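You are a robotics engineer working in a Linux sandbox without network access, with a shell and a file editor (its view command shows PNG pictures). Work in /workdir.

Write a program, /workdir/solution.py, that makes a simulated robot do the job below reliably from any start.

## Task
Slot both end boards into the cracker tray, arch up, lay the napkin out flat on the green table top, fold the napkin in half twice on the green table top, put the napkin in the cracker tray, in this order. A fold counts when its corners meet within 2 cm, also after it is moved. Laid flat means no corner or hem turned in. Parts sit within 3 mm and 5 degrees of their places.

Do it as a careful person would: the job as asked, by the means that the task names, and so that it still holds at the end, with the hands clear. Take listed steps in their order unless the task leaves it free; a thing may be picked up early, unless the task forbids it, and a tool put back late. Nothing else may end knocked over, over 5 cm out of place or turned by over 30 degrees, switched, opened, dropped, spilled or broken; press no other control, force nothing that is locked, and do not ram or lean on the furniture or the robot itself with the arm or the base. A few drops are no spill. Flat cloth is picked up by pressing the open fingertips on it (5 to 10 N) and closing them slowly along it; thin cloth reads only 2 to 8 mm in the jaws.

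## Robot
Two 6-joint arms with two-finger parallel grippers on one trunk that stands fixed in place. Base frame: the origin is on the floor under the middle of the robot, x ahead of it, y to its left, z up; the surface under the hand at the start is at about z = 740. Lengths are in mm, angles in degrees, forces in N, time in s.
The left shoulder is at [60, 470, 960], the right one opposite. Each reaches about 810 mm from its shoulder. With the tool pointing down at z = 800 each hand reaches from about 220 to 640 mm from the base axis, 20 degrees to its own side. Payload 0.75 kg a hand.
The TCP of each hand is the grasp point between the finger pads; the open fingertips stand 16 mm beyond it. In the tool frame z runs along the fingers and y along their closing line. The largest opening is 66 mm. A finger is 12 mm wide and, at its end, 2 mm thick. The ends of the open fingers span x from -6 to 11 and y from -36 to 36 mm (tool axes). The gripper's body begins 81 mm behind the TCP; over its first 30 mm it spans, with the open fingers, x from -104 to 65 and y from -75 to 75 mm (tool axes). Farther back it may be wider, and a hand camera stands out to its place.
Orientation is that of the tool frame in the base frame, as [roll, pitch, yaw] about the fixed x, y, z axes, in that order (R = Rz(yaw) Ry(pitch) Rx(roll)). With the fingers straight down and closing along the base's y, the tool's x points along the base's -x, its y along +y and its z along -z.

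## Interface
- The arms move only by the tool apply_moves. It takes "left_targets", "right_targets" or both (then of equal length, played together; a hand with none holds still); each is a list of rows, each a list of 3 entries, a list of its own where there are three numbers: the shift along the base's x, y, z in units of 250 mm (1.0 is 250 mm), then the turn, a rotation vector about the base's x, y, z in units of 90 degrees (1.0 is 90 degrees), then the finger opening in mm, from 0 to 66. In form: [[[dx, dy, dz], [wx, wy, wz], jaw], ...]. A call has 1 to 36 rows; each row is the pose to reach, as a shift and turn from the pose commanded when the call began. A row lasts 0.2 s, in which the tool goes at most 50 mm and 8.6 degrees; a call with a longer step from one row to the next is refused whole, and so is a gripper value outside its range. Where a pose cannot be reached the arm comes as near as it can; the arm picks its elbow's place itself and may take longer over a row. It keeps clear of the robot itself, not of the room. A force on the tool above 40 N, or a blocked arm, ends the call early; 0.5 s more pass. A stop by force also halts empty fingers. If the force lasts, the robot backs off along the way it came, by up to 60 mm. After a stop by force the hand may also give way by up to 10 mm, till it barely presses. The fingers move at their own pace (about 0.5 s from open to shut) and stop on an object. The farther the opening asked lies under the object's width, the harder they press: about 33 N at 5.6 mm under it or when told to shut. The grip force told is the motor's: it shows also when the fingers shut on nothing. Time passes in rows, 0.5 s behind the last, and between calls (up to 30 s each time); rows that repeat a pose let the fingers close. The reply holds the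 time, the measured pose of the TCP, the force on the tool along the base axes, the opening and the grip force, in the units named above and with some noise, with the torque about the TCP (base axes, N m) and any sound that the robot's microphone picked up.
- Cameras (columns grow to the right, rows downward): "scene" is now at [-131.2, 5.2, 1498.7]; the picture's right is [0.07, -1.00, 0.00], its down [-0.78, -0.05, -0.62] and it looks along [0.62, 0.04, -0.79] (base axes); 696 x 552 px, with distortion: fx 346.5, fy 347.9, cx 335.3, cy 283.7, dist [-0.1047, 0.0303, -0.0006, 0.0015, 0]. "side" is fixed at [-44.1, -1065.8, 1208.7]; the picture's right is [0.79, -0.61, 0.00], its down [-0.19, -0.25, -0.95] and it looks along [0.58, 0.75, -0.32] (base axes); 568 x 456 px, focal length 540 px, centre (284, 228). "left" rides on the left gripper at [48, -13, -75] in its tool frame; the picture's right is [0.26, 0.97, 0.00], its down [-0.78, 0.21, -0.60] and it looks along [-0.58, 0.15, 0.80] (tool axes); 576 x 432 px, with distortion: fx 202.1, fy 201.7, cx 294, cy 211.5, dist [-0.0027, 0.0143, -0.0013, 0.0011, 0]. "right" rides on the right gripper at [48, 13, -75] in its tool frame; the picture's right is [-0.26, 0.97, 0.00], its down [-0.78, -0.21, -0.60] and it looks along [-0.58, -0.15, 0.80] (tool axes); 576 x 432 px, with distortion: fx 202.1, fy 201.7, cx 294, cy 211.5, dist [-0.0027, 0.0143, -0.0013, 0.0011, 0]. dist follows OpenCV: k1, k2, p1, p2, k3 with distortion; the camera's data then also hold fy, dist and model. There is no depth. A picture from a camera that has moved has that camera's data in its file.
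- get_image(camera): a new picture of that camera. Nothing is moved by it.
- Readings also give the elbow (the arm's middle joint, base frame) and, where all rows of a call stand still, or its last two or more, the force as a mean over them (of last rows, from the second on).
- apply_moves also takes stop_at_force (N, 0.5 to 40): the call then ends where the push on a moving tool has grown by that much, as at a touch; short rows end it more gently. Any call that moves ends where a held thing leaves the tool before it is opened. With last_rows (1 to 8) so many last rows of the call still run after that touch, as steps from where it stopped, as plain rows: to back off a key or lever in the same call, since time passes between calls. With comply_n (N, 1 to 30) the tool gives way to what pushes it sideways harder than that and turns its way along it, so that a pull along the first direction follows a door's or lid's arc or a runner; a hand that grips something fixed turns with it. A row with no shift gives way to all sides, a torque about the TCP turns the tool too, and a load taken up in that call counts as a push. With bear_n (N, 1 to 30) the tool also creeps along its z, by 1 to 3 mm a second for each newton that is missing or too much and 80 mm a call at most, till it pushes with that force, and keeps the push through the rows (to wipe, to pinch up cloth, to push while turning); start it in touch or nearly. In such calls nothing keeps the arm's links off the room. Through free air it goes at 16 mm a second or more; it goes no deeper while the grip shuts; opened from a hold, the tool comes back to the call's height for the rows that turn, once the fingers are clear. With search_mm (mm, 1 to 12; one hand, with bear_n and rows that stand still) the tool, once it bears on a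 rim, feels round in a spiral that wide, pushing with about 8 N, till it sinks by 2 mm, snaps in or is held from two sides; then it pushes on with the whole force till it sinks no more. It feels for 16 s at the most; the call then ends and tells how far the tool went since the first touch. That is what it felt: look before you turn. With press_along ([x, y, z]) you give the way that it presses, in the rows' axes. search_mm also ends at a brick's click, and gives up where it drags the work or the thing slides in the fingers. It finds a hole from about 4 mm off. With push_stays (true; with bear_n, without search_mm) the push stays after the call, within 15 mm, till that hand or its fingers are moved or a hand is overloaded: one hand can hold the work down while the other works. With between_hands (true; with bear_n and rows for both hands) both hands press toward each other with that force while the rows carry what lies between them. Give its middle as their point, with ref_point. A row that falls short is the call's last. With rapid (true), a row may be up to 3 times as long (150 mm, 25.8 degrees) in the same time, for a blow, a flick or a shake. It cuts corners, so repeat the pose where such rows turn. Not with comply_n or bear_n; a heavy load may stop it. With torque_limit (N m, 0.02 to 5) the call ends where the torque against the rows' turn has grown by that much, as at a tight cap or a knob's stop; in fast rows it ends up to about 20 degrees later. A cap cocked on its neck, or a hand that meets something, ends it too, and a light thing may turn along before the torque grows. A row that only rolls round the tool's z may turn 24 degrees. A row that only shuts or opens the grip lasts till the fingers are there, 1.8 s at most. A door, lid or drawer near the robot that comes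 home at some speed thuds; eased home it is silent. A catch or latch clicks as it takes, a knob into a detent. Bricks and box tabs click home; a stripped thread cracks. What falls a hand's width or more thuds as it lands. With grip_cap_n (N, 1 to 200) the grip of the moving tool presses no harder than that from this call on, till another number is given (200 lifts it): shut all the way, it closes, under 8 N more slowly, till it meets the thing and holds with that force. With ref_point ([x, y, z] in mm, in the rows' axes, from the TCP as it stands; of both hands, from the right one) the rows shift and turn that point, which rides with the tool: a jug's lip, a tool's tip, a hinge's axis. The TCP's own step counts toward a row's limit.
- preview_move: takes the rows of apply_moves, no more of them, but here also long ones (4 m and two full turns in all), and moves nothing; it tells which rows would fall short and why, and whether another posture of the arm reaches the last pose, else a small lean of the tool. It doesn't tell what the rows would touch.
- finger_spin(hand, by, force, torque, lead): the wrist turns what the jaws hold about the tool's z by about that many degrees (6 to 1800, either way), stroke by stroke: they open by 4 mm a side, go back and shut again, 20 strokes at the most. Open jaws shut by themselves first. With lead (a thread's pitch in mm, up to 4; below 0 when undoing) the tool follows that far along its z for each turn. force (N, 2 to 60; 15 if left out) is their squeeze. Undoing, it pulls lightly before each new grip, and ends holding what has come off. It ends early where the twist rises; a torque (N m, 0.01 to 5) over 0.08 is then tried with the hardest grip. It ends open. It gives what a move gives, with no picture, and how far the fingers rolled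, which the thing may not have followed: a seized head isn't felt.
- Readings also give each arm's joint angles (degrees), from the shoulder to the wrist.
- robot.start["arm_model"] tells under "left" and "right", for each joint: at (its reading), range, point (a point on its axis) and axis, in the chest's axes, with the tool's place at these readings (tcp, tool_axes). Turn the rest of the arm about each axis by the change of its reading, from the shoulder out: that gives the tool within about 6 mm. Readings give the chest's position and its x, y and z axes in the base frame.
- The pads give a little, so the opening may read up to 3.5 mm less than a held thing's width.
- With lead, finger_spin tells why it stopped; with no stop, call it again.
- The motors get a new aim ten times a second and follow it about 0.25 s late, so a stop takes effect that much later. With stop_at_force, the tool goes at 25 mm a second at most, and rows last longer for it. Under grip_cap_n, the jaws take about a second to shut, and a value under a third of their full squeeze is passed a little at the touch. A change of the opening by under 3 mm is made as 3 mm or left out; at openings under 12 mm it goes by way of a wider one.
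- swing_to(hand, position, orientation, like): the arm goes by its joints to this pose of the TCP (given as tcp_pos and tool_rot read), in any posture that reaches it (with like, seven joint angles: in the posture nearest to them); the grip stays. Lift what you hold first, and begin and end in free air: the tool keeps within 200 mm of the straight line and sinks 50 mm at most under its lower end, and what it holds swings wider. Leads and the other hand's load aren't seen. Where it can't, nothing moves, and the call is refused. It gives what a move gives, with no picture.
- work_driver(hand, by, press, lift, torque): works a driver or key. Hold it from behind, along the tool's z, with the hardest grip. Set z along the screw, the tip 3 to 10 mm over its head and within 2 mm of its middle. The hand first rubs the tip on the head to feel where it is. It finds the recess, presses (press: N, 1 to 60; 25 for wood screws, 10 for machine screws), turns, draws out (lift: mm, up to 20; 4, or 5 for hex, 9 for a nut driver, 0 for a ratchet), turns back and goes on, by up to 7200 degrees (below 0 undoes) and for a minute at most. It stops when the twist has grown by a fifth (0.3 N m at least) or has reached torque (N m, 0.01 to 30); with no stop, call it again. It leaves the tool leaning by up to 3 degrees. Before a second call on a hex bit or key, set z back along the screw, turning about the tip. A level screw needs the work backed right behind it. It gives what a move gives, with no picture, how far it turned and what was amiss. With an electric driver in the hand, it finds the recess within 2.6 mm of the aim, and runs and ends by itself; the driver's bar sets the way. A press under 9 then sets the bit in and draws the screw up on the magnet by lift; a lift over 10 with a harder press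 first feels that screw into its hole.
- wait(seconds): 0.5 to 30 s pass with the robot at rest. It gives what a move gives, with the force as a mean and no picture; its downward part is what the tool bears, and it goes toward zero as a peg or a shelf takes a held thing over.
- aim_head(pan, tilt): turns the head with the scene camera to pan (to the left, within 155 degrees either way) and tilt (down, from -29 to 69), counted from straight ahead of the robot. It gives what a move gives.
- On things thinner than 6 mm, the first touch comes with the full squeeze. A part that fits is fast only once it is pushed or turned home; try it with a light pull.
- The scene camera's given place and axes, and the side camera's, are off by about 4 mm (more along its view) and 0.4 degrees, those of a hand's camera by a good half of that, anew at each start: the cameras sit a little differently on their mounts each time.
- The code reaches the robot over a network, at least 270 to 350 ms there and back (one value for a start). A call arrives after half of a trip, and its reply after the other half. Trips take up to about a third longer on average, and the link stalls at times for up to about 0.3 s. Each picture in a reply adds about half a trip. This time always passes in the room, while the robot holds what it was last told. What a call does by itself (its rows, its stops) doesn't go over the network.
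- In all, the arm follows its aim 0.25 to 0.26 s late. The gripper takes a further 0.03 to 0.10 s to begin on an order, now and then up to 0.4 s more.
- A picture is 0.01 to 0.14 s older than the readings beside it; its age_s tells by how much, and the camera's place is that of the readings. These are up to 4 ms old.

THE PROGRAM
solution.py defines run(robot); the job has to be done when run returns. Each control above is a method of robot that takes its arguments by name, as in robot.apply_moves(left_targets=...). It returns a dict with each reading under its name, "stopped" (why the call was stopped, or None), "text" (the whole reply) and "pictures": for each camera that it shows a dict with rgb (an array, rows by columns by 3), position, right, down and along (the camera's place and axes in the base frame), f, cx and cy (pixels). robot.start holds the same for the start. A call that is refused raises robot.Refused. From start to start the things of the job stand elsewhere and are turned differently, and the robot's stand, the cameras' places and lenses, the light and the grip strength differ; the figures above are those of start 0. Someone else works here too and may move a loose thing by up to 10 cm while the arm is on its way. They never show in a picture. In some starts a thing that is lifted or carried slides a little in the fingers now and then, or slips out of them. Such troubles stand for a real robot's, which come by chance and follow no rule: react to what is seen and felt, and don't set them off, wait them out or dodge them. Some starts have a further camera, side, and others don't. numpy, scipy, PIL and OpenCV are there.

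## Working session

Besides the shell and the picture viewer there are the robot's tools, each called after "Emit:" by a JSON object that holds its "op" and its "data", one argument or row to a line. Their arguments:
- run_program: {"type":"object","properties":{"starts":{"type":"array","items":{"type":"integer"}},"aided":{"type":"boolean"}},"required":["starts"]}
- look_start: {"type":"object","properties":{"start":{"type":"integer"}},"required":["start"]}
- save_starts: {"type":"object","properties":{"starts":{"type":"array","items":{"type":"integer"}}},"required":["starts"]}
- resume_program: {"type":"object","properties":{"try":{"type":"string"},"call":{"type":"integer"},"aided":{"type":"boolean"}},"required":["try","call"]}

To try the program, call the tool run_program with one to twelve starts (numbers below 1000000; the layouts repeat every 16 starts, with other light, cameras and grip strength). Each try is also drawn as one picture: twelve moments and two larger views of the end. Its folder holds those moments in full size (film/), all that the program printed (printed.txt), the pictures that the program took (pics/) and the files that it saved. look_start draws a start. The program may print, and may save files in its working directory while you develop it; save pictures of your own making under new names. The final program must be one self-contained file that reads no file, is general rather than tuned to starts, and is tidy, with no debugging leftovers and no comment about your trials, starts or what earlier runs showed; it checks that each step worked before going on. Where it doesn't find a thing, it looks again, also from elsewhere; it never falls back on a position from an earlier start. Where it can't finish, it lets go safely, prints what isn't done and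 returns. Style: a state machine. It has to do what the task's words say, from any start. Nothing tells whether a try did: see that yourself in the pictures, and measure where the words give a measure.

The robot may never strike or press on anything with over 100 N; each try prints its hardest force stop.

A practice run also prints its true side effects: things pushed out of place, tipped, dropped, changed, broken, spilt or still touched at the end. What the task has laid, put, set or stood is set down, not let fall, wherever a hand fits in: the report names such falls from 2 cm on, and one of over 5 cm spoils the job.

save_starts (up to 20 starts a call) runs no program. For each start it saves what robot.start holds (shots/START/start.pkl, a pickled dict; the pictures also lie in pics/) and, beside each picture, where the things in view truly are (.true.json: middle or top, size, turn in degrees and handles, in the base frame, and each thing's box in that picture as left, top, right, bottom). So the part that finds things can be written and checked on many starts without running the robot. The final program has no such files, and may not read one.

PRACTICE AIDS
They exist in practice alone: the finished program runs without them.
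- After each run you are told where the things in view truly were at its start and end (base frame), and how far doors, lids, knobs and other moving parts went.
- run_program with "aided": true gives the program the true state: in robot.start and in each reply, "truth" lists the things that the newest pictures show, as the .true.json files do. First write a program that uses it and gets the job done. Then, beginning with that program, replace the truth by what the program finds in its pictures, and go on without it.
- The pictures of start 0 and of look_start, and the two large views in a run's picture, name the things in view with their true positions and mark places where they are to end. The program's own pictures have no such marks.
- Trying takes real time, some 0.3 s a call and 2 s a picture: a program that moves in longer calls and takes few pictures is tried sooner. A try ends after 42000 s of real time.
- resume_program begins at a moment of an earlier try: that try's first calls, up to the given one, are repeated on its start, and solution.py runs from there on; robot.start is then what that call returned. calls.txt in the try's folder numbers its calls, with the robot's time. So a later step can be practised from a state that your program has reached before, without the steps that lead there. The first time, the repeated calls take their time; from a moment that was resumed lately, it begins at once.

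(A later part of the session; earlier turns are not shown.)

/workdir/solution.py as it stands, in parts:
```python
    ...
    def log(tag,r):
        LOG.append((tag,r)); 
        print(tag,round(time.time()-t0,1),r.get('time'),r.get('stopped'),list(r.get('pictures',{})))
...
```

View /workdir/v/a.png

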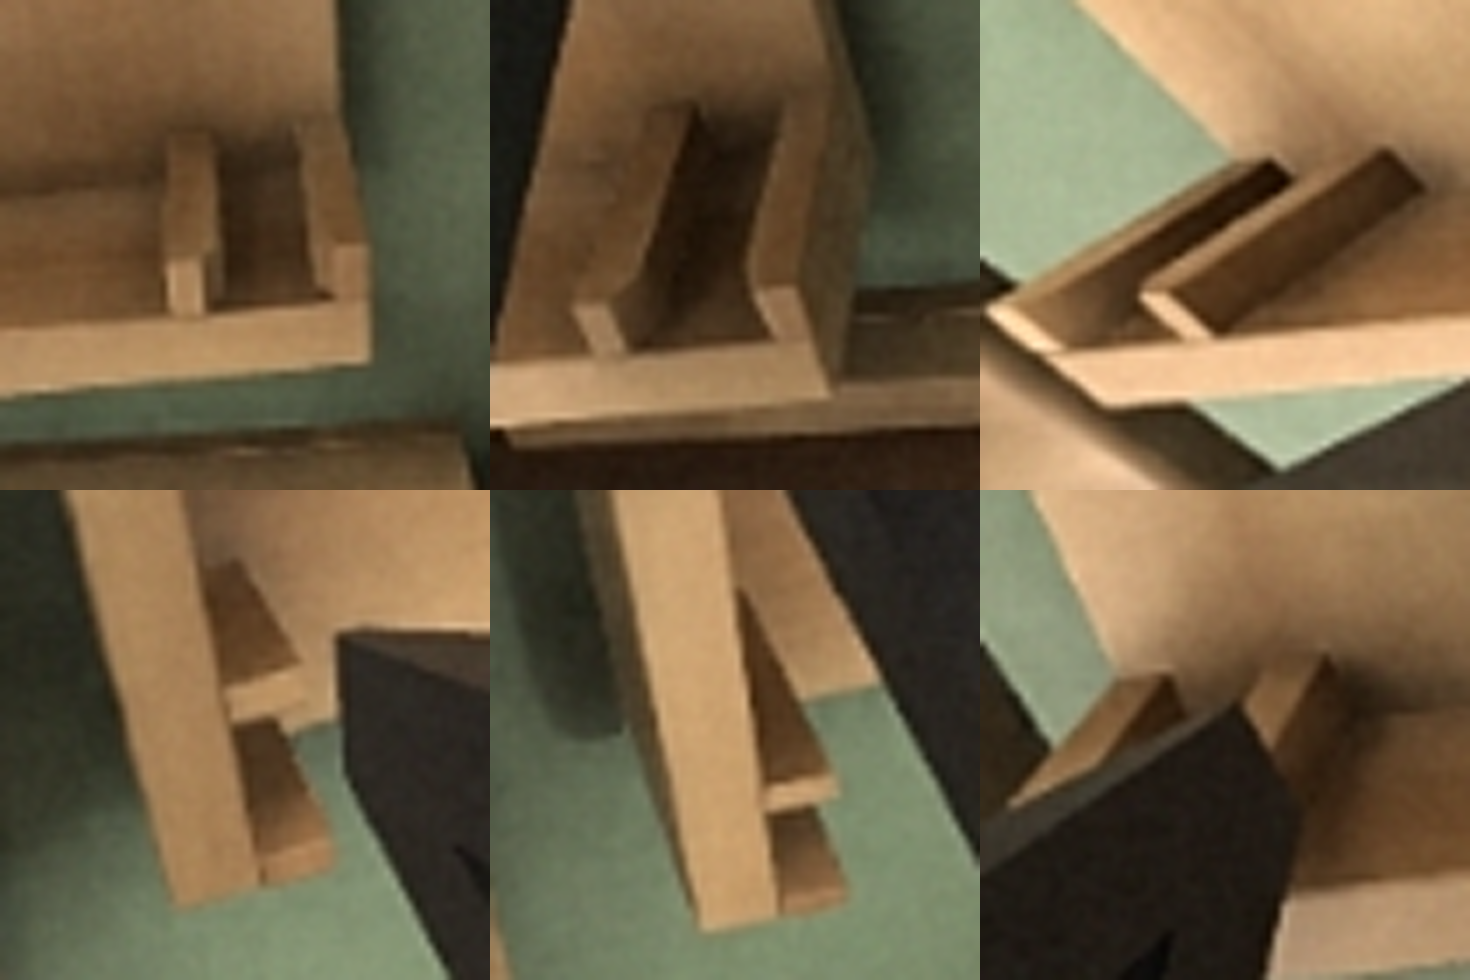

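View /workdir/v/b.png

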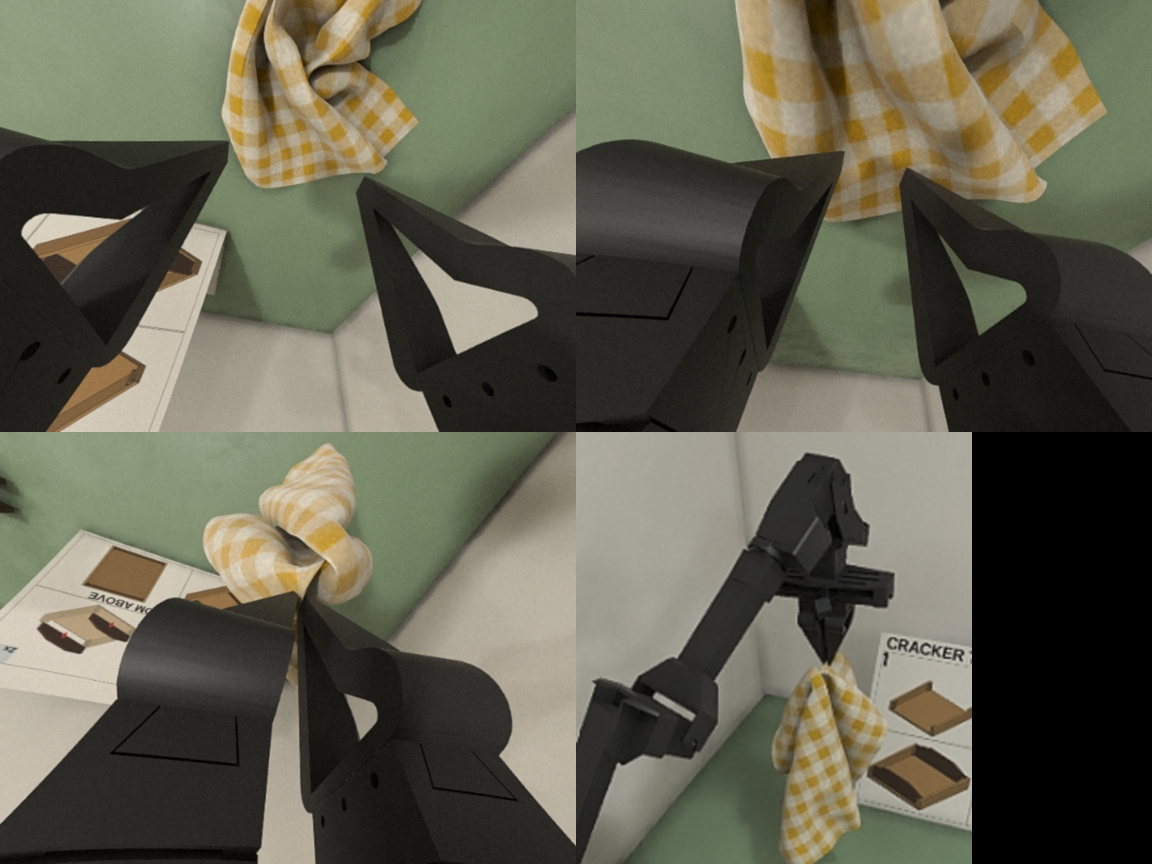

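```bash
mkdir -p /workdir/src /workdir/dev; cd /workdir
cat > src/a_geom.py <<'EOF'
"""Assembles the cracker tray, lays the napkin flat, folds it twice and puts it in the tray."""
import math

import cv2
import numpy as np
from scipy import ndimage, optimize
from scipy.spatial.transform import Rotation

# ---------------------------------------------------------------- geometry (mm, degrees)

TABLE_Z = 740.0
UP = np.array([0.0, 0.0, 1.0])


def unit(v):
    v = np.asarray(v, float)
    return v / max(np.linalg.norm(v), 1e-9)


def heading(angle):
    """Level unit vector at this angle from the base's x."""
    return np.array([math.cos(math.radians(angle)), math.sin(math.radians(angle)), 0.0])


def bearing(v):
    return math.degrees(math.atan2(v[1], v[0]))


def wrap(angle, period=360.0):
    return (angle + period / 2) % period - period / 2


def turn(vector):
    """Rotation matrix of a rotation vector."""
    return Rotation.from_rotvec(np.asarray(vector, float), degrees=True).as_matrix()


def turn_vector(matrix):
    return Rotation.from_matrix(matrix).as_rotvec(degrees=True)


def rot_x(angle):
    c, s = math.cos(math.radians(angle)), math.sin(math.radians(angle))
    return np.array([[1, 0, 0], [0, c, -s], [0, s, c]])


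def rot_y(angle):
    c, s = math.cos(math.radians(angle)), math.sin(math.radians(angle))
    return np.array([[c, 0, s], [0, 1, 0], [-s, 0, c]])


def rot_z(angle):
    c, s = math.cos(math.radians(angle)), math.sin(math.radians(angle))
    return np.array([[c, -s, 0], [s, c, 0], [0, 0, 1]])


def pose(position=(0, 0, 0), rotation=None):
    out = np.eye(4)
    out[:3, 3] = position
    if rotation is not None:
        out[:3, :3] = rotation
    return out


def inverse(T):
    return pose(-T[:3, :3].T @ T[:3, 3], T[:3, :3].T)


def apply(T, points):
    return np.asarray(points, float) @ T[:3, :3].T + T[:3, 3]


def shifted(T, shift):
    return pose(T[:3, 3] + shift, T[:3, :3])


def blend(A, B, part):
    """The pose this part of the way from A to B."""
    swing = turn_vector(B[:3, :3] @ A[:3, :3].T)
    return pose(A[:3, 3] + part * (B[:3, 3] - A[:3, 3]), turn(part * swing) @ A[:3, :3])


def apart(A, B):
    """Distance and angle between two poses."""
    return np.linalg.norm(A[:3, 3] - B[:3, 3]), np.linalg.norm(turn_vector(A[:3, :3] @ B[:3, :3].T))


def yaw_of(T):
    return bearing(T[:3, 0])


# ---------------------------------------------------------------- arm kinematics

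SHOULDER = {"left": np.array([60.0, 470.0, 960.0]), "right": np.array([60.0, -470.0, 960.0])}
UPPER_ARM = np.array([60.0, 0.0, 300.0])
FOREARM, WRIST_TO_TCP, TIP = 300.0, 199.7, 16.0
JOINT_LOW = np.array([-175.0, -104.0, 14.0, -175.0, -105.0, -175.0])
JOINT_HIGH = np.array([175.0, 70.0, 178.0, 175.0, 126.0, 175.0])


def forward(hand, q):
    upper = rot_z(q[0]) @ rot_y(q[1])
    fore = upper @ rot_y(q[2])
    tool = fore @ rot_z(q[3]) @ rot_y(q[4]) @ rot_z(q[5])
    return pose(SHOULDER[hand] + upper @ UPPER_ARM + FOREARM * fore[:, 2] + WRIST_TO_TCP * tool[:, 2], tool)


def joints_for(hand, T):
    """Joint angles (elbow up, wrist unflipped) for a tool pose, or None beyond the arm's length."""
    wrist = T[:3, 3] - WRIST_TO_TCP * T[:3, 2] - SHOULDER[hand]
    upper, crank = np.linalg.norm(UPPER_ARM), math.degrees(math.atan2(UPPER_ARM[0], UPPER_ARM[2]))
    cosine = (wrist @ wrist - upper ** 2 - FOREARM ** 2) / (2 * upper * FOREARM)
    if abs(cosine) > 1:
        return None
    bend = math.acos(cosine)
    rise = math.atan2(math.hypot(wrist[0], wrist[1]), wrist[2]) - math.atan2(
        FOREARM * math.sin(bend), upper + FOREARM * cosine)
    q = [bearing(wrist), math.degrees(rise) - crank, math.degrees(bend) + crank]
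    M = (rot_z(q[0]) @ rot_y(q[1] + q[2])).T @ T[:3, :3]
    return np.array(q + [bearing(M[:, 2]), math.degrees(math.acos(np.clip(M[2, 2], -1, 1))),
                         bearing([-M[2, 0], M[2, 1]])])


def slack(hand, T):
    """Degrees left to the nearest joint's end or the wrist's straight posture; below 0 out of reach."""
    q = joints_for(hand, T)
    if q is None:
        return -90.0
    return min(np.min(q - JOINT_LOW), np.min(JOINT_HIGH - q), q[4] - 8.0)
EOF
cat > dev/t1.py <<'EOF'
import sys,pickle,glob,json; sys.path.insert(0,'/workdir/src')
from a_geom import *
np.set_printoptions(precision=2,suppress=True,linewidth=200)
L=pickle.load(open('/workdir/runs/003_start0/log.pkl','rb'))
R_of=lambda r:Rotation.from_euler('xyz',r,degrees=True).as_matrix()
down=lambda y:rot_z(y)@rot_y(180)
cm=[('left',[330,376,1000],0),('right',[418,-500,1000],0),('right',[418,-350,950],0),('right',[500,-250,850],0),('right',[510,-250,810],0),('right',[520,-470,820],0),('right',[520,-470,880],0),('right',[590,-330,850],80),('right',[590,-400,830],80),('right',[500,-400,900],80),('left',[480,376,900],0),('left',[510,376,800],0)]
G=[r for t,r in L if t=='go']
for (h,p,y),r in zip(cm,G):
    T=pose(r[h+'_tcp_pos'],R_of(r[h+'_tool_rot']))
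    q=joints_for(h,T); qc=joints_for(h,pose(p,down(y)))
    qr=np.array(r[h+'_joint angles'])[[0,1,3,4,5,6]]*([1]*6 if h=='right' else [-1,1,1,-1,1,-1])
    print(h,qc,'meas-cmd',q-qc,'ik-read',q-qr)
# reach of far boards
for s in range(16):
    B=[t for t in json.load(open(f'/workdir/shots/{s}/pics/000_scene.true.json'))['things'] if t['name']=='end board']
    out=[]
    for b in B:
        u=heading(b['yaw']+180); n=np.cross(u,UP)
        res=[]
        for phi,off in((30,20),(40,10),(45,0),(50,-20)):
            for t in range(0,45):
                R=np.column_stack([u,np.cross(-UP,u),-UP])@rot_y(phi)
                R=turn(-u*t)@R if (turn(-u*t)@R)[:,2]@n>0 else turn(u*t)@R
                T=pose(np.array(b['centre'])+u*off+UP*20,R)
                if slack('right',T)>3: break
            res.append(t)
        out.append(res)
    print(s,out)
EOF
python3 dev/t1.py
```

```text
left [-19.2  -12.57 115.31   0.    77.26 -19.2 ] meas-cmd [ 0.23 -0.38 -0.64 -0.81  0.86  0.3 ] ik-read [ 0.04 -0.05  0.07 -0.01 -0.09  0.  ]
right [ -4.79   0.99 100.4    0.    78.61  -4.79] meas-cmd [-0.21 -0.05 -0.11 -0.66  0.7  -0.19] ik-read [-0.   -0.06  0.09  0.04 -0.08  0.02]
right [ 18.53   6.8  102.89  -0.    70.31  18.53] meas-cmd [ 0.16 -0.69  0.28 -0.97  0.83  0.17] ik-read [-0.01 -0.09  0.06 -0.07 -0.06  0.  ]
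right [26.57 34.35 80.09 -0.   65.56 26.57] meas-cmd [ 0.18 -0.61  1.22 -0.98  0.51  0.38] ik-read [-0.06 -0.06  0.11  0.02 -0.03 -0.06]
right [26.05 39.57 78.97 -0.   61.46 26.05] meas-cmd [ 0.64 -0.45  0.73 -1.06  0.97  1.03] ik-read [-0.01 -0.08  0.11 -0.06  0.03  0.08]
right [ 0.   31.72 91.41  0.   56.87  0.  ] meas-cmd [ 0.28  0.97  0.25 -1.07 -0.01  0.96] ik-read [-0.02 -0.12  0.06 -0.07 -0.04  0.06]
right [ 0.   26.21 87.98  0.   65.81  0.  ] meas-cmd [ 0.29  0.62  1.66 -0.98 -0.37  0.7 ] ik-read [-0.01 -0.06  0.13  0.02 -0.16  0.1 ]
right [ 14.8   46.09  58.41   0.    75.5  -65.2 ] meas-cmd [-0.27 -0.79  2.41  0.23 -1.39  0.37] ik-read [ 0.03 -0.1   0.12  0.03 -0.09  0.06]
right [  7.52  44.39  65.63   0.    69.98 -72.48] meas-cmd [-0.36  0.8   0.64  0.55 -0.13 -0.15] ik-read [-0.03 -0.11  0.07  0.05 -0.05  0.07]
right [  9.04  22.15  90.5    0.    67.35 -70.96] meas-cmd [-0.78  0.48 -0.1   0.58  0.29 -0.81] ik-read [-0.04 -0.07  0.1   0.08 -0.06  0.03]
left [-12.62  19.52  94.69   0.    65.79 -12.62] meas-cmd [-0.18 -0.98  0.84 -0.95  0.35  0.1 ] ik-read [ 0.   -0.06  0.04  0.05 -0.06 -0.12]
left [-11.8   33.83  92.12   0.    54.05 -11.8 ] meas-cmd [-0.24 -1.26  1.65 -0.78  0.19  0.12] ik-read [-0.04 -0.13  0.17  0.02 -0.15 -0.08]
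0 [[0, 0, 0, 0], [0, 0, 0, 0]]
1 [[10, 2, 0, 0], [28, 20, 16, 9]]
2 [[0, 0, 0, 0], [0, 0, 0, 0]]
3 [[15, 15, 15, 16], [34, 36, 40, 44]]
4 [[0, 0, 0, 0], [0, 0, 0, 0]]
5 [[0, 0, 0, 0], [10, 6, 5, 2]]
6 [[0, 0, 0, 0], [5, 6, 8, 12]]
7 [[15, 17, 20, 26], [32, 40, 44, 44]]
8 [[0, 0, 0, 0], [11, 10, 10, 11]]
9 [[0, 0, 0, 0], [7, 8, 11, 14]]
10 [[0, 0, 0, 0], [0, 0, 0, 0]]
11 [[0, 0, 0, 0], [0, 0, 0, 0]]
12 [[0, 0, 0, 0], [0, 0, 0, 0]]
13 [[0, 0, 0, 0], [0, 0, 0, 0]]
14 [[10, 15, 20, 29], [27, 37, 44, 44]]
15 [[2, 2, 3, 4], [18, 20, 22, 26]]
```

```bash
cd /workdir; cat > dev/base0.py <<'EOF'

import pickle, time
np.set_printoptions(precision=1,suppress=True,linewidth=200)
class Rig:
    def __init__(s,robot):
        s.r=robot; s.last=robot.start; s.log=[]; s.t0=time.time(); s.truth=robot.start.get('truth')
        s.cmd={h:s.read(h) for h in SHOULDER}; s.jaw={h:robot.start[h+'_finger_gap'] for h in SHOULDER}
    def read(s,h):
        return pose(s.last[h+'_tcp_pos'],Rotation.from_euler('xyz',s.last[h+'_tool_rot'],degrees=True).as_matrix())
    def note(s,tag,r):
        if 'time' in r: s.last=r
        if r.get('truth'): s.truth=r['truth']
        s.log.append((tag,r,{h:s.cmd[h].copy() for h in s.cmd},time.time()-s.t0))
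    def thing(s,name): return [t for t in s.truth if t['name']==name and 'centre' in t]
    def img(s,c,tag='img'):
        r=s.r.get_image(camera=c); s.note(tag,r); return r['pictures'][c]
    def rows(s,tracks,tag='rows',**k):
        a={}
        for h,tr in tracks.items():
            C=s.cmd[h]
            a[h+'_targets']=[[list((T[:3,3]-C[:3,3])/250),list(turn_vector(T[:3,:3]@C[:3,:3].T)/90),float(j)] for T,j in tr]
        t=s.last['time']; w=time.time()
        r=s.r.apply_moves(**a,**k); s.last=r
        for h,tr in tracks.items():
            s.jaw[h]=tr[-1][1]
            if r['stopped'] or 'bear_n' in k:
                T=tr[-1][0].copy(); T[2,3]=s.read(h)[2,3]; s.cmd[h]=T
            else: s.cmd[h]=tr[-1][0]
        s.note(tag,r)
        print(tag,'t %.1f sim %.1f real %.0f'%(r['time'],r['time']-t,time.time()-w),'STOP' if r['stopped'] else '',*[(h[0],s.read(h)[:3,3],s.read(h)[:3,3]-tracks[h][-1][0][:3,3],r[h+'_force'],r[h+'_finger_gap']) for h in tracks])
        for l in r['text'].split('\n'):
            if 'reach' in l or 'sound' in l or 'heard' in l: print('   ',l)
        return r
    def go(s,tag='go',speed=40,left=None,right=None,jaw=None,hold=0,**k):
        P={h:(p if isinstance(p,list) else [p]) for h,p in(('left',left),('right',right)) if p is not None}
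        tr={h:[] for h in P}; cur={h:s.cmd[h] for h in P}
        for i in range(len(next(iter(P.values())))):
            n=max(int(np.ceil(max(apart(cur[h],P[h][i])[0]/speed,apart(cur[h],P[h][i])[1]/8,1))) for h in P)
            for h in P:
                j=s.jaw[h] if jaw is None else (jaw.get(h,s.jaw[h]) if isinstance(jaw,dict) else jaw)
                tr[h]+=[(blend(cur[h],P[h][i],m/n),j) for m in range(1,n+1)]; cur[h]=P[h][i]
        for h in P: tr[h]+=[tr[h][-1]]*hold
        for i in range(0,len(next(iter(tr.values()))),36):
            r=s.rows({h:t[i:i+36] for h,t in tr.items()},tag,**k)
            if r['stopped']: break
        return r
    def save(s): pickle.dump(s.log,open('log.pkl','wb'))
def tool(p,yaw,tilt=0,toward=0):
    """yaw: bearing of the tool's x; tilt: fingers lean toward the bearing `toward`"""
    return pose(p,turn(-heading(toward+90)*tilt)@rot_z(yaw+180)@rot_y(180))
EOF
cat > dev/e1.py <<'EOF'
def steps(g):
    g.go(right=tool([350,-600,1000],180),left=tool([300,420,1020],180)); g.img('scene')
    tr=g.thing('cracker tray')[0]; c=np.array(tr['centre']); print(tr,g.thing('end board'),g.thing('leaflet'))
    for p,yaw,tilt,to in [([0,-80,200],180,0,0),([20,-60,150],120,15,120),([-100,0,120],90,35,90),([100,0,120],90,35,90),([100,60,90],90,35,90),([100,-120,130],90,35,90),([200,0,130],80,35,80),([230,40,130],80,35,60),([0,-20,160],40,30,40),([0,100,160],100,20,100),([0,0,160],180,0,0),([0,-60,140],260,30,260),([0,0,160],180,0,0),([60,0,130],90,35,90)]:
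        T=tool(c+p,yaw,tilt,to); print(slack('right',T))
        g.go(right=T,jaw=66); g.img('right')
    g.img('scene')
    T0=g.cmd['right']
    for ax in range(3):
        for d in [2,4,6,8,10,12,10,8,6,4,2,0,-2,-4,-6,-8,-6,-4,-2,0]:
            g.go('step',right=shifted(T0,np.eye(3)[ax]*d))
    for ax in range(3):
        for d in [1,2,3,2,1,0,-1,-2,-1,0]:
            g.go('rstep',right=pose(T0[:3,3],turn(np.eye(3)[ax]*d*0.7)@T0[:3,:3]))
def nap(g):
    g.go(left=tool([300,420,1020],180)); g.img('scene')
    n=g.thing('napkin')[0]; c=np.array(n['own_corners'][2]); mid=np.array(n['centre']); d=unit((mid-c)*[1,1,0])
    p=c+d*20; yaw=bearing(d)
    g.go(left=tool([p[0],p[1],830],yaw),jaw=30); g.img('left')
    g.go(left=tool([p[0],p[1],768],yaw))
    T=g.cmd['left']
    g.rows({'left':[(T,30)]*3},'bear',bear_n=6)
    T=g.cmd['left']
    g.rows({'left':[(T,0)]},'pinch',bear_n=6)
    g.go('lift',left=[shifted(g.cmd['left'],[0,0,100]),tool([450,330,1200],180,40,-20)],hold=3)
    g.img('scene'); print(g.thing('napkin'))
    g.go('lay',left=[tool([560,100,1200],180,40,-35),tool([540,110,1080],180,30,-35),tool([330,330,770],180,0,0)])
    g.img('scene'); print(g.thing('napkin'))
def run(robot):
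    g=Rig(robot)
    try:
        if abs(g.thing('cracker tray')[0]['centre'][0]-412)<1: steps(g)
        else: nap(g)
    finally: g.save()
EOF
cat src/a_geom.py dev/base0.py dev/e1.py > solution.py
```

```text
(no output)
```

Emit:
{"op": "run_program", "data": {
  "starts": [5,4,6,10],
  "aided": true
}}

```text
start 5: the program ran to its end; ended at 139 s after 121 calls; force stops 0; side effects: none; picture: runs/004_start5/film.png
truly, at the start (base frame, mm): cracker tray middle [412.0, -325.0, 761.0], turned -97.0 degrees; end board middle [634.0, -233.0, 775.0], turned -101.0 degrees; end board middle [677.0, -242.0, 775.0], turned -101.0 degrees; napkin middle [461.0, 363.0, 758.0], its own corners [[439.0, 423.0, 741.0], [358.0, 369.0, 744.0], [551.0, 301.0, 741.0], [537.0, 446.0, 741.0]], 24% lying open; green table top top [595.0, 40.0, 740.0], turned -90.0 degrees; cracker tray top [412.0, -325.0, 748.0], turned -97.0 degrees; pineapple pulp bundle middle [365.0, -740.0, 763.0], turned -90.0 degrees; small saucer middle [365.0, -740.0, 748.0], turned -90.0 degrees; wooden piston middle [400.0, -635.0, 763.0], turned -90.0 degrees; juice glass middle [345.0, -855.0, 765.0], turned -90.0 degrees; perforated sleeve middle [535.0, -665.0, 775.0], turned -90.0 degrees; juice pan middle [519.0, -815.0, 753.0], turned -90.0 degrees; press frame middle [472.0, -1040.0, 858.0], turned -90.0 degrees
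truly, at the end (base frame, mm): cracker tray middle [412.0, -325.0, 761.0], turned -97.0 degrees; end board middle [634.0, -233.0, 775.0], turned -101.0 degrees; end board middle [677.0, -242.0, 775.0], turned -101.0 degrees; napkin middle [461.0, 363.0, 758.0], its own corners [[439.0, 423.0, 741.0], [358.0, 369.0, 744.0], [551.0, 301.0, 741.0], [537.0, 446.0, 741.0]], 24% lying open; green table top top [595.0, 40.0, 740.0], turned -90.0 degrees; cracker tray top [412.0, -325.0, 748.0], turned -97.0 degrees; board rack middle [656.0, -237.0, 749.0], turned -101.0 degrees; wooden piston middle [400.0, -635.0, 763.0], turned -90.0 degrees; perforated sleeve middle [535.0, -665.0, 775.0], turned -90.0 degrees; pineapple pulp bundle middle [365.0, -740.0, 763.0], turned -90.0 degrees; small saucer middle [365.0, -740.0, 748.0], turned -90.0 degrees
rray([ 469.8, -326.6,  885.9]), array([-2.2, -1.6, -5.1]), [0.8, 1.1, -1.2], 66.0)
rstep t 117.8 sim 1.0 real 3  ('r', array([ 467. , -325.9,  886.6]), array([-5. , -0.9, -4.4]), [-2.5, -0.1, -0.8], 66.0)
rstep t 118.9 sim 1.1 real 4  ('r', array([ 467.6, -326.5,  887.9]), array([-4.4, -1.5, -3.1]), [-3.2, 0.2, -0.2], 66.0)
rstep t 120.1 sim 1.2 real 4  ('r', array([ 467.3, -325.7,  889.6]), array([-4.7, -0.7, -1.4]), [-5.0, -0.2, 0.1], 66.0)
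rstep t 121.2 sim 1.1 real 5  ('r', array([ 468.7, -326.5,  889.3]), array([-3.3, -1.5, -1.7]), [-3.7, -0.1, 0.3], 66.0)
rstep t 122.3 sim 1.1 real 4  ('r', array([ 471.1, -326.7,  889. ]), array([-0.9, -1.7, -2. ]), [3.2, -0.1, 1.6], 66.0)
rstep t 123.3 sim 1.0 real 4  ('r', array([ 471.4, -326.8,  887.2]), array([-0.6, -1.8, -3.8]), [3.8, -0.1, -0.7], 66.0)
rstep t 124.5 sim 1.2 real 5  ('r', array([ 470.5, -326.6,  884.7]), array([-1.5, -1.6, -6.3]), [5.1, 0.1, -2.1], 66.0)
rstep t 125.6 sim 1.1 real 3  ('r', array([ 470.3, -327. ,  883.9]), array([-1.7, -2. , -7.1]), [5.8, 1.0, -0.3], 66.0)
rstep t 126.6 sim 1.0 real 4  ('r', array([ 470.2, -326.7,  884.3]), array([-1.8, -1.7, -6.7]), [5.4, 0.7, -2.3], 66.0)
rstep t 127.6 sim 1.0 real 3  ('r', array([ 467.3, -327.2,  884.9]), array([-4.7, -2.2, -6.1]), [-3.0, 0.0, -3.0], 66.0)
rstep t 128.7 sim 1.1 real 3  ('r', array([ 467.6, -326.7,  887.4]), array([-4.4, -1.7, -3.6]), [-3.0, -0.4, -0.7], 66.0)
rstep t 129.8 sim 1.1 real 4  ('r', array([ 467.6, -326.5,  889.4]), array([-4.4, -1.5, -1.6]), [-4.0, 0.0, -0.5], 66.0)
rstep t 130.8 sim 1.0 real 4  ('r', array([ 468.4, -326.8,  889.8]), array([-3.6, -1.8, -1.2]), [-3.4, -0.4, 0.0], 66.0)
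rstep t 131.8 sim 1.0 real 2  ('r', array([ 469.8, -326.5,  890.1]), array([-2.2, -1.5, -0.9]), [1.7, -0.3, 1.3], 66.0)
rstep t 132.9 sim 1.1 real 3  ('r', array([ 470.4, -326.7,  890. ]), array([-1.6, -1.7, -1. ]), [-0.6, -1.2, -0.2], 66.0)
rstep t 134.1 sim 1.2 real 4  ('r', array([ 471.3, -326.8,  889.4]), array([-0.7, -1.8, -1.6]), [3.8, -0.2, 0.3], 66.0)
rstep t 135.1 sim 1.0 real 3  ('r', array([ 471. , -327.4,  886.3]), array([-1. , -2.4, -4.7]), [4.0, -0.2, -0.7], 66.0)
rstep t 136.2 sim 1.1 real 4  ('r', array([ 470.8, -326.9,  886.4]), array([-1.2, -1.9, -4.6]), [3.6, -0.3, -0.9], 66.0)
rstep t 137.3 sim 1.1 real 2  ('r', array([ 470.6, -327.2,  886.2]), array([-1.4, -2.2, -4.8]), [1.4, -0.6, -1.8], 66.0)
rstep t 138.4 sim 1.1 real 4  ('r', array([ 469.4, -326.7,  886.9]), array([-2.6, -1.7, -4.1]), [-0.1, 0.7, -0.5], 66.0)

start 4: the program ran to its end; ended at 17 s after 11 calls; force stops 0; side effects: none; picture: runs/004_start4/film.png
truly, at the start (base frame, mm): cracker tray middle [351.0, -256.0, 761.0], turned -87.0 degrees; end board middle [565.0, -134.0, 775.0], turned -111.0 degrees; end board middle [606.0, -149.0, 775.0], turned -111.0 degrees; napkin middle [397.0, 352.0, 759.0], its own corners [[378.0, 427.0, 741.0], [302.0, 354.0, 741.0], [480.0, 277.0, 741.0], [510.0, 408.0, 741.0]], 26% lying open; green table top top [545.0, 90.0, 740.0], turned -90.0 degrees; cracker tray top [351.0, -256.0, 748.0], turned -87.0 degrees; pineapple pulp bundle middle [315.0, -690.0, 763.0], turned -90.0 degrees; small saucer middle [315.0, -690.0, 748.0], turned -90.0 degrees; wooden piston middle [350.0, -585.0, 763.0], turned -90.0 degrees; perforated sleeve middle [485.0, -615.0, 775.0], turned -90.0 degrees; juice glass middle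 [295.0, -805.0, 765.0], turned -90.0 degrees; juice pan middle [469.0, -765.0, 753.0], turned -90.0 degrees; press frame middle [422.0, -990.0, 858.0], turned -90.0 degrees
truly, at the end (base frame, mm): cracker tray middle [351.0, -256.0, 761.0], turned -87.0 degrees; end board middle [565.0, -134.0, 775.0], turned -111.0 degrees; end board middle [606.0, -149.0, 775.0], turned -111.0 degrees; napkin middle [397.0, 352.0, 759.0], its own corners [[378.0, 427.0, 741.0], [302.0, 354.0, 741.0], [480.0, 277.0, 741.0], [510.0, 408.0, 741.0]], 26% lying open; green table top top [545.0, 90.0, 740.0], turned -90.0 degrees; cracker tray top [351.0, -256.0, 748.0], turned -87.0 degrees; pineapple pulp bundle middle [315.0, -690.0, 763.0], turned -90.0 degrees; small saucer middle [315.0, -690.0, 748.0], turned -90.0 degrees; wooden piston middle [350.0, -585.0, 763.0], turned -90.0 degrees; perforated sleeve middle [485.0, -615.0, 775.0], turned -90.0 degrees; juice glass middle [295.0, -805.0, 765.0], turned -90.0 degrees; juice pan middle [469.0, -765.0, 753.0], turned -90.0 degrees; press frame middle [422.0, -990.0, 858.0], turned -90.0 degrees
go t 2.1 sim 2.1 real 6  ('l', array([ 302.5,  416.7, 1024.8]), array([ 2.5, -3.3,  4.8]), [3.7, -1.7, 1.8], 66.0)
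go t 5.0 sim 2.9 real 9  ('l', array([460.4, 295.7, 832.3]), array([-4.8,  5.3,  2.3]), [-3.8, 2.3, 0.6], 30.0)
go t 6.8 sim 1.8 real 5  ('l', array([464.8, 293.9, 775.6]), array([-0.4,  3.5,  7.6]), [1.3, -0.7, 2.5], 30.0)
bear t 8.2 sim 1.4 real 8  ('l', array([464.6, 293.9, 765.1]), array([-0.6,  3.5, -2.9]), [0.2, 0.0, 2.5], 30.0)
pinch t 9.4 sim 1.2 real 10  ('l', array([464.6, 293.6, 762.9]), array([-0.6,  3.2, -2.2]), [0.1, -0.4, 2.2], 0.0)
lift t 13.2 sim 3.8 real 16  ('l', array([ 453.9,  328.4, 1188.1]), array([  3.9,  -1.6, -11.9]), [1.0, -1.2, -3.9], 0.0)
[{'name': 'napkin', 'centre': [397.0, 352.0, 759.0], 'corners': [[510.0, 408.0, 741.0], [331.0, 445.0, 755.0], [302.0, 354.0, 741.0], [472.0, 229.0, 741.0]], 'top_z': 811.0, 'own_corners': [[378.0, 427.0, 741.0], [302.0, 354.0, 741.0], [480.0, 277.0, 741.0], [510.0, 408.0, 741.0]], 'lies_open': 0.26}]
lay t 16.1 sim 2.9 real 8  ('l', array([ 549.8,  130.7, 1194.9]), array([ 219.8, -199.3,  424.9]), [-1.1, 0.4, 0.8], 0.0)
    left hand out of reach, approached as far as the arm can: row 7 (row 7: the arm is stretched; short by 35.0 mm and 1.0 degrees)
[{'name': 'napkin', 'centre': [397.0, 352.0, 759.0], 'corners': [[510.0, 408.0, 741.0], [331.0, 445.0, 755.0], [302.0, 354.0, 741.0], [472.0, 229.0, 741.0]], 'top_z': 811.0, 'own_corners': [[378.0, 427.0, 741.0], [302.0, 354.0, 741.0], [480.0, 277.0, 741.0], [510.0, 408.0, 741.0]], 'lies_open': 0.26}]

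start 6: the program ran to its end; ended at 17 s after 11 calls; force stops 0; side effects: none; picture: runs/004_start6/film.png
truly, at the start (base frame, mm): cracker tray middle [352.0, -332.0, 761.0], turned -84.0 degrees; end board middle [595.0, -253.0, 775.0], turned -81.0 degrees; end board middle [638.0, -246.0, 775.0], turned -81.0 degrees; napkin middle [344.0, 309.0, 760.0], its own corners [[311.0, 363.0, 741.0], [246.0, 282.0, 742.0], [453.0, 275.0, 741.0], [368.0, 401.0, 743.0]], 25% lying open; green table top top [545.0, 90.0, 740.0], turned -90.0 degrees; cracker tray top [352.0, -332.0, 748.0], turned -84.0 degrees; pineapple pulp bundle middle [315.0, -690.0, 763.0], turned -90.0 degrees; small saucer middle [315.0, -690.0, 748.0], turned -90.0 degrees; juice glass middle [295.0, -805.0, 765.0], turned -90.0 degrees; wooden piston middle [350.0, -585.0, 763.0], turned -90.0 degrees; perforated sleeve middle [485.0, -615.0, 775.0], turned -90.0 degrees; juice pan middle [469.0, -765.0, 753.0], turned -90.0 degrees; press frame middle [422.0, -990.0, 858.0], turned -90.0 degrees; leaflet middle [694.0, 172.0, 873.0], turned -100.0 degrees
truly, at the end (base frame, mm): cracker tray middle [352.0, -332.0, 761.0], turned -84.0 degrees; end board middle [595.0, -253.0, 775.0], turned -81.0 degrees; end board middle [638.0, -246.0, 775.0], turned -81.0 degrees; napkin middle [343.0, 309.0, 758.0], its own corners [[311.0, 363.0, 741.0], [245.0, 282.0, 742.0], [455.0, 273.0, 741.0], [368.0, 401.0, 743.0]], 26% lying open; green table top top [545.0, 90.0, 740.0], turned -90.0 degrees; cracker tray top [352.0, -332.0, 748.0], turned -84.0 degrees; pineapple pulp bundle middle [315.0, -690.0, 763.0], turned -90.0 degrees; small saucer middle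 [315.0, -690.0, 748.0], turned -90.0 degrees; juice glass middle [295.0, -805.0, 765.0], turned -90.0 degrees; wooden piston middle [350.0, -585.0, 763.0], turned -90.0 degrees; perforated sleeve middle [485.0, -615.0, 775.0], turned -90.0 degrees; juice pan middle [469.0, -765.0, 753.0], turned -90.0 degrees; leaflet middle [694.0, 172.0, 873.0], turned -100.0 degrees; press frame middle [422.0, -990.0, 858.0], turned -90.0 degrees
go t 2.3 sim 2.3 real 7  ('l', array([ 298.1,  420.2, 1026.1]), array([-1.9,  0.2,  6.1]), [3.2, -2.0, 1.3], 65.9)
go t 5.1 sim 2.8 real 7  ('l', array([428.5, 286.5, 830.4]), array([-5.4,  5.5,  0.4]), [-4.2, 2.2, 0.5], 30.0)
go t 6.9 sim 1.8 real 8  ('l', array([433.8, 282.4, 772.8]), array([-0.1,  1.4,  4.8]), [2.0, 0.1, 1.8], 30.0)
bear t 8.3 sim 1.4 real 18  ('l', array([433. , 282.2, 763.3]), array([-0.9,  1.2, -4.7]), [1.5, -0.3, 2.4], 30.0)
pinch t 9.9 sim 1.6 real 22  ('l', array([433.6, 282. , 761. ]), array([-0.3,  1. , -2.3]), [0.7, -1.2, 1.8], 0.0)
lift t 13.8 sim 3.9 real 25  ('l', array([ 454.4,  326.5, 1187.7]), array([  4.4,  -3.5, -12.3]), [2.3, -0.6, -0.8], 0.0)
[{'name': 'napkin', 'centre': [343.0, 309.0, 758.0], 'corners': [[466.0, 224.0, 741.0], [436.0, 356.0, 741.0], [261.0, 375.0, 752.0], [245.0, 282.0, 742.0]], 'top_z': 807.0, 'own_corners': [[311.0, 363.0, 741.0], [245.0, 282.0, 742.0], [455.0, 273.0, 741.0], [368.0, 401.0, 743.0]], 'lies_open': 0.26}]
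lay t 16.6 sim 2.8 real 9  ('l', array([ 549.2,  132.5, 1189.3]), array([ 219.2, -197.5,  419.3]), [-4.9, 4.3, -3.2], 0.0)
    left hand out of reach, approached as far as the arm can: row 7 (row 7: the arm is stretched; short by 36.0 mm and 1.0 degrees)
[{'name': 'napkin', 'centre': [343.0, 309.0, 758.0], 'corners': [[466.0, 224.0, 741.0], [436.0, 356.0, 741.0], [261.0, 375.0, 752.0], [245.0, 282.0, 742.0]], 'top_z': 807.0, 'own_corners': [[311.0, 363.0, 741.0], [245.0, 282.0, 742.0], [455.0, 273.0, 741.0], [368.0, 401.0, 743.0]], 'lies_open': 0.26}]

start 10: the program crashed; ended at 0 s after 1 calls; force stops 0; side effects: none; picture: runs/004_start10/film.png
truly, at the start (base frame, mm): cracker tray middle [358.0, -330.0, 761.0], turned -94.0 degrees; end board middle [549.0, -142.0, 775.0], turned -101.0 degrees; end board middle [592.0, -151.0, 775.0], turned -101.0 degrees; napkin middle [368.0, 307.0, 759.0], its own corners [[337.0, 347.0, 741.0], [260.0, 296.0, 741.0], [458.0, 227.0, 741.0], [481.0, 399.0, 762.0]], 30% lying open; green table top top [545.0, 40.0, 740.0], turned -90.0 degrees; cracker tray top [358.0, -330.0, 748.0], turned -94.0 degrees; pineapple pulp bundle middle [315.0, -740.0, 763.0], turned -90.0 degrees; small saucer middle [315.0, -740.0, 748.0], turned -90.0 degrees; wooden piston middle [350.0, -635.0, 763.0], turned -90.0 degrees; perforated sleeve middle [485.0, -665.0, 775.0], turned -90.0 degrees; juice glass middle [295.0, -855.0, 765.0], turned -90.0 degrees; juice pan middle [469.0, -815.0, 753.0], turned -90.0 degrees; leaflet middle [734.0, 78.0, 873.0], turned -91.0 degrees; press frame middle [422.0, -1040.0, 858.0], turned -90.0 degrees
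truly, at the end (base frame, mm): cracker tray middle [358.0, -330.0, 761.0], turned -94.0 degrees; end board middle [549.0, -142.0, 775.0], turned -101.0 degrees; end board middle [592.0, -151.0, 775.0], turned -101.0 degrees; napkin middle [368.0, 307.0, 759.0], its own corners [[337.0, 347.0, 741.0], [260.0, 296.0, 741.0], [458.0, 227.0, 741.0], [481.0, 399.0, 762.0]], 30% lying open; green table top top [545.0, 40.0, 740.0], turned -90.0 degrees; cracker tray top [358.0, -330.0, 748.0], turned -94.0 degrees; pineapple pulp bundle middle [315.0, -740.0, 763.0], turned -90.0 degrees; small saucer middle [315.0, -740.0, 748.0], turned -90.0 degrees; wooden piston middle [350.0, -635.0, 763.0], turned -90.0 degrees; perforated sleeve middle [485.0, -665.0, 775.0], turned -90.0 degrees; juice glass middle [295.0, -855.0, 765.0], turned -90.0 degrees; juice pan middle [469.0, -815.0, 753.0], turned -90.0 degrees; leaflet middle [734.0, 78.0, 873.0], turned -91.0 degrees; press frame middle [422.0, -1040.0, 858.0], turned -90.0 degrees
Traceback (most recent call last):
  File "solution.py", line 212, in run
    else: nap(g)
          ~~~^^^
  File "solution.py", line 195, in nap
    g.go(left=tool([300,420,1020],180)); g.img('scene')
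    ~~~~^^^^^^^^^^^^^^^^^^^^^^^^^^^^^^^
  File "solution.py", line 173, in go
    r=s.rows({h:t[i:i+36] for h,t in tr.items()},tag,**k)
  File "solution.py", line 152, in rows
    r=s.r.apply_moves(**a,**k); s.last=r
Refused: 66.1 is not a number from 0 to 66
```

```bash
cd /workdir; ls -ld --time-style=full-iso runs/*/solution.py runs/*/log.pkl
```

```text
-rw-r--r-- 1 agent agent     2866 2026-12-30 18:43:22.313626329 +0000 runs/002_start0/solution.py
-rw-r--r-- 1 agent agent 10645303 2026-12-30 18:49:24.330780255 +0000 runs/003_start0/log.pkl
-rw-r--r-- 1 agent agent     2857 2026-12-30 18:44:12.939614966 +0000 runs/003_start0/solution.py
-rw-r--r-- 1 agent agent        5 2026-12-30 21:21:03.946806558 +0000 runs/004_start10/log.pkl
-rw-r--r-- 1 agent agent     8858 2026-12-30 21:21:01.473171247 +0000 runs/004_start10/solution.py
-rw-r--r-- 1 agent agent  4246717 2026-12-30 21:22:15.998368365 +0000 runs/004_start4/log.pkl
-rw-r--r-- 1 agent agent     8858 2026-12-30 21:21:01.866822255 +0000 runs/004_start4/solution.py
-rw-r--r-- 1 agent agent 13207924 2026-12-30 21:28:39.190351156 +0000 runs/004_start5/log.pkl
-rw-r--r-- 1 agent agent     8858 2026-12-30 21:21:04.538042457 +0000 runs/004_start5/solution.py
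-rw-r--r-- 1 agent agent  4247011 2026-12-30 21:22:52.322366734 +0000 runs/004_start6/log.pkl
-rw-r--r-- 1 agent agent     8858 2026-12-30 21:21:03.995280616 +0000 runs/004_start6/solution.py
```

```bash
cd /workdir
cat > dev/u.py <<'EOF'
import sys,pickle,glob,json,os; sys.path.insert(0,'/workdir/src')
from a_geom import *
np.set_printoptions(precision=2,suppress=True,linewidth=200)
def rd(r,h): return pose(r[h+'_tcp_pos'],Rotation.from_euler('xyz',r[h+'_tool_rot'],degrees=True).as_matrix())
def plot(series,size=(420,260),title=''):
    W,H=size; im=np.full((H,W,3),255,np.uint8)
    X=np.concatenate([s[0] for s in series]); Y=np.concatenate([s[1] for s in series])
    x0,x1,y0,y1=X.min(),X.max()+1e-6,Y.min(),Y.max()+1e-6
    for k,s in enumerate(series):
        P=np.c_[30+(np.array(s[0])-x0)/(x1-x0)*(W-40),H-20-(np.array(s[1])-y0)/(y1-y0)*(H-40)].astype(np.int32)
        c=[(0,0,200),(200,0,0),(0,150,0),(0,0,0)][k%4]
        if len(s)<3: cv2.polylines(im,[P],False,c,1,cv2.LINE_AA)
        for p in P: cv2.circle(im,tuple(map(int,p)),2,c,-1)
    cv2.putText(im,'%s x[%.1f,%.1f] y[%.1f,%.1f]'%(title,x0,x1,y0,y1),(2,12),0,.42,(0,0,0),1,cv2.LINE_AA)
    return im
def grid(ims,n):
    h=max(i.shape[0] for i in ims); w=max(i.shape[1] for i in ims)
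    o=np.zeros((h*((len(ims)+n-1)//n),w*n,3),np.uint8)
    for k,i in enumerate(ims): o[k//n*h:k//n*h+i.shape[0],k%n*w:k%n*w+i.shape[1]]=i
    return o
EOF
cat > dev/t2.py <<'EOF'
from u import *
L=pickle.load(open('/workdir/runs/004_start5/log.pkl','rb'))
S=[(r,c) for t,r,c,_ in L if t in('step','rstep')]
def jac(h,q):
    T=forward(h,q); J=[]
    for j in range(6):
        d=np.zeros(6); d[j]=.01; U=forward(h,q+d)
        J.append(np.r_[(U[:3,3]-T[:3,3])/1000,np.radians(turn_vector(U[:3,:3]@T[:3,:3].T))]/np.radians(.01))
    return np.array(J).T
Q=np.array([joints_for('right',rd(r,'right')) for r,c in S]); C=np.array([joints_for('right',c['right']) for r,c in S])
tau=np.array([jac('right',q).T@np.r_[r['right_force'],r['right_ft_torque']] for (r,c),q in zip(S,Q)])
n=np.arange(len(S))
ims=[]
for j in range(6):
    ims+=[plot([(n,C[:,j]),(n,Q[:,j])],(620,200),'j%d cmd(red) meas'%(j+1)),plot([(C[:,j]-Q[:,j],tau[:,j],0)],(620,200),'tau vs cmd-meas')]
cv2.imwrite('/workdir/v/a.png',grid(ims,2))
EOF
cd dev; python3 t2.py
```

```text
(no output)
```

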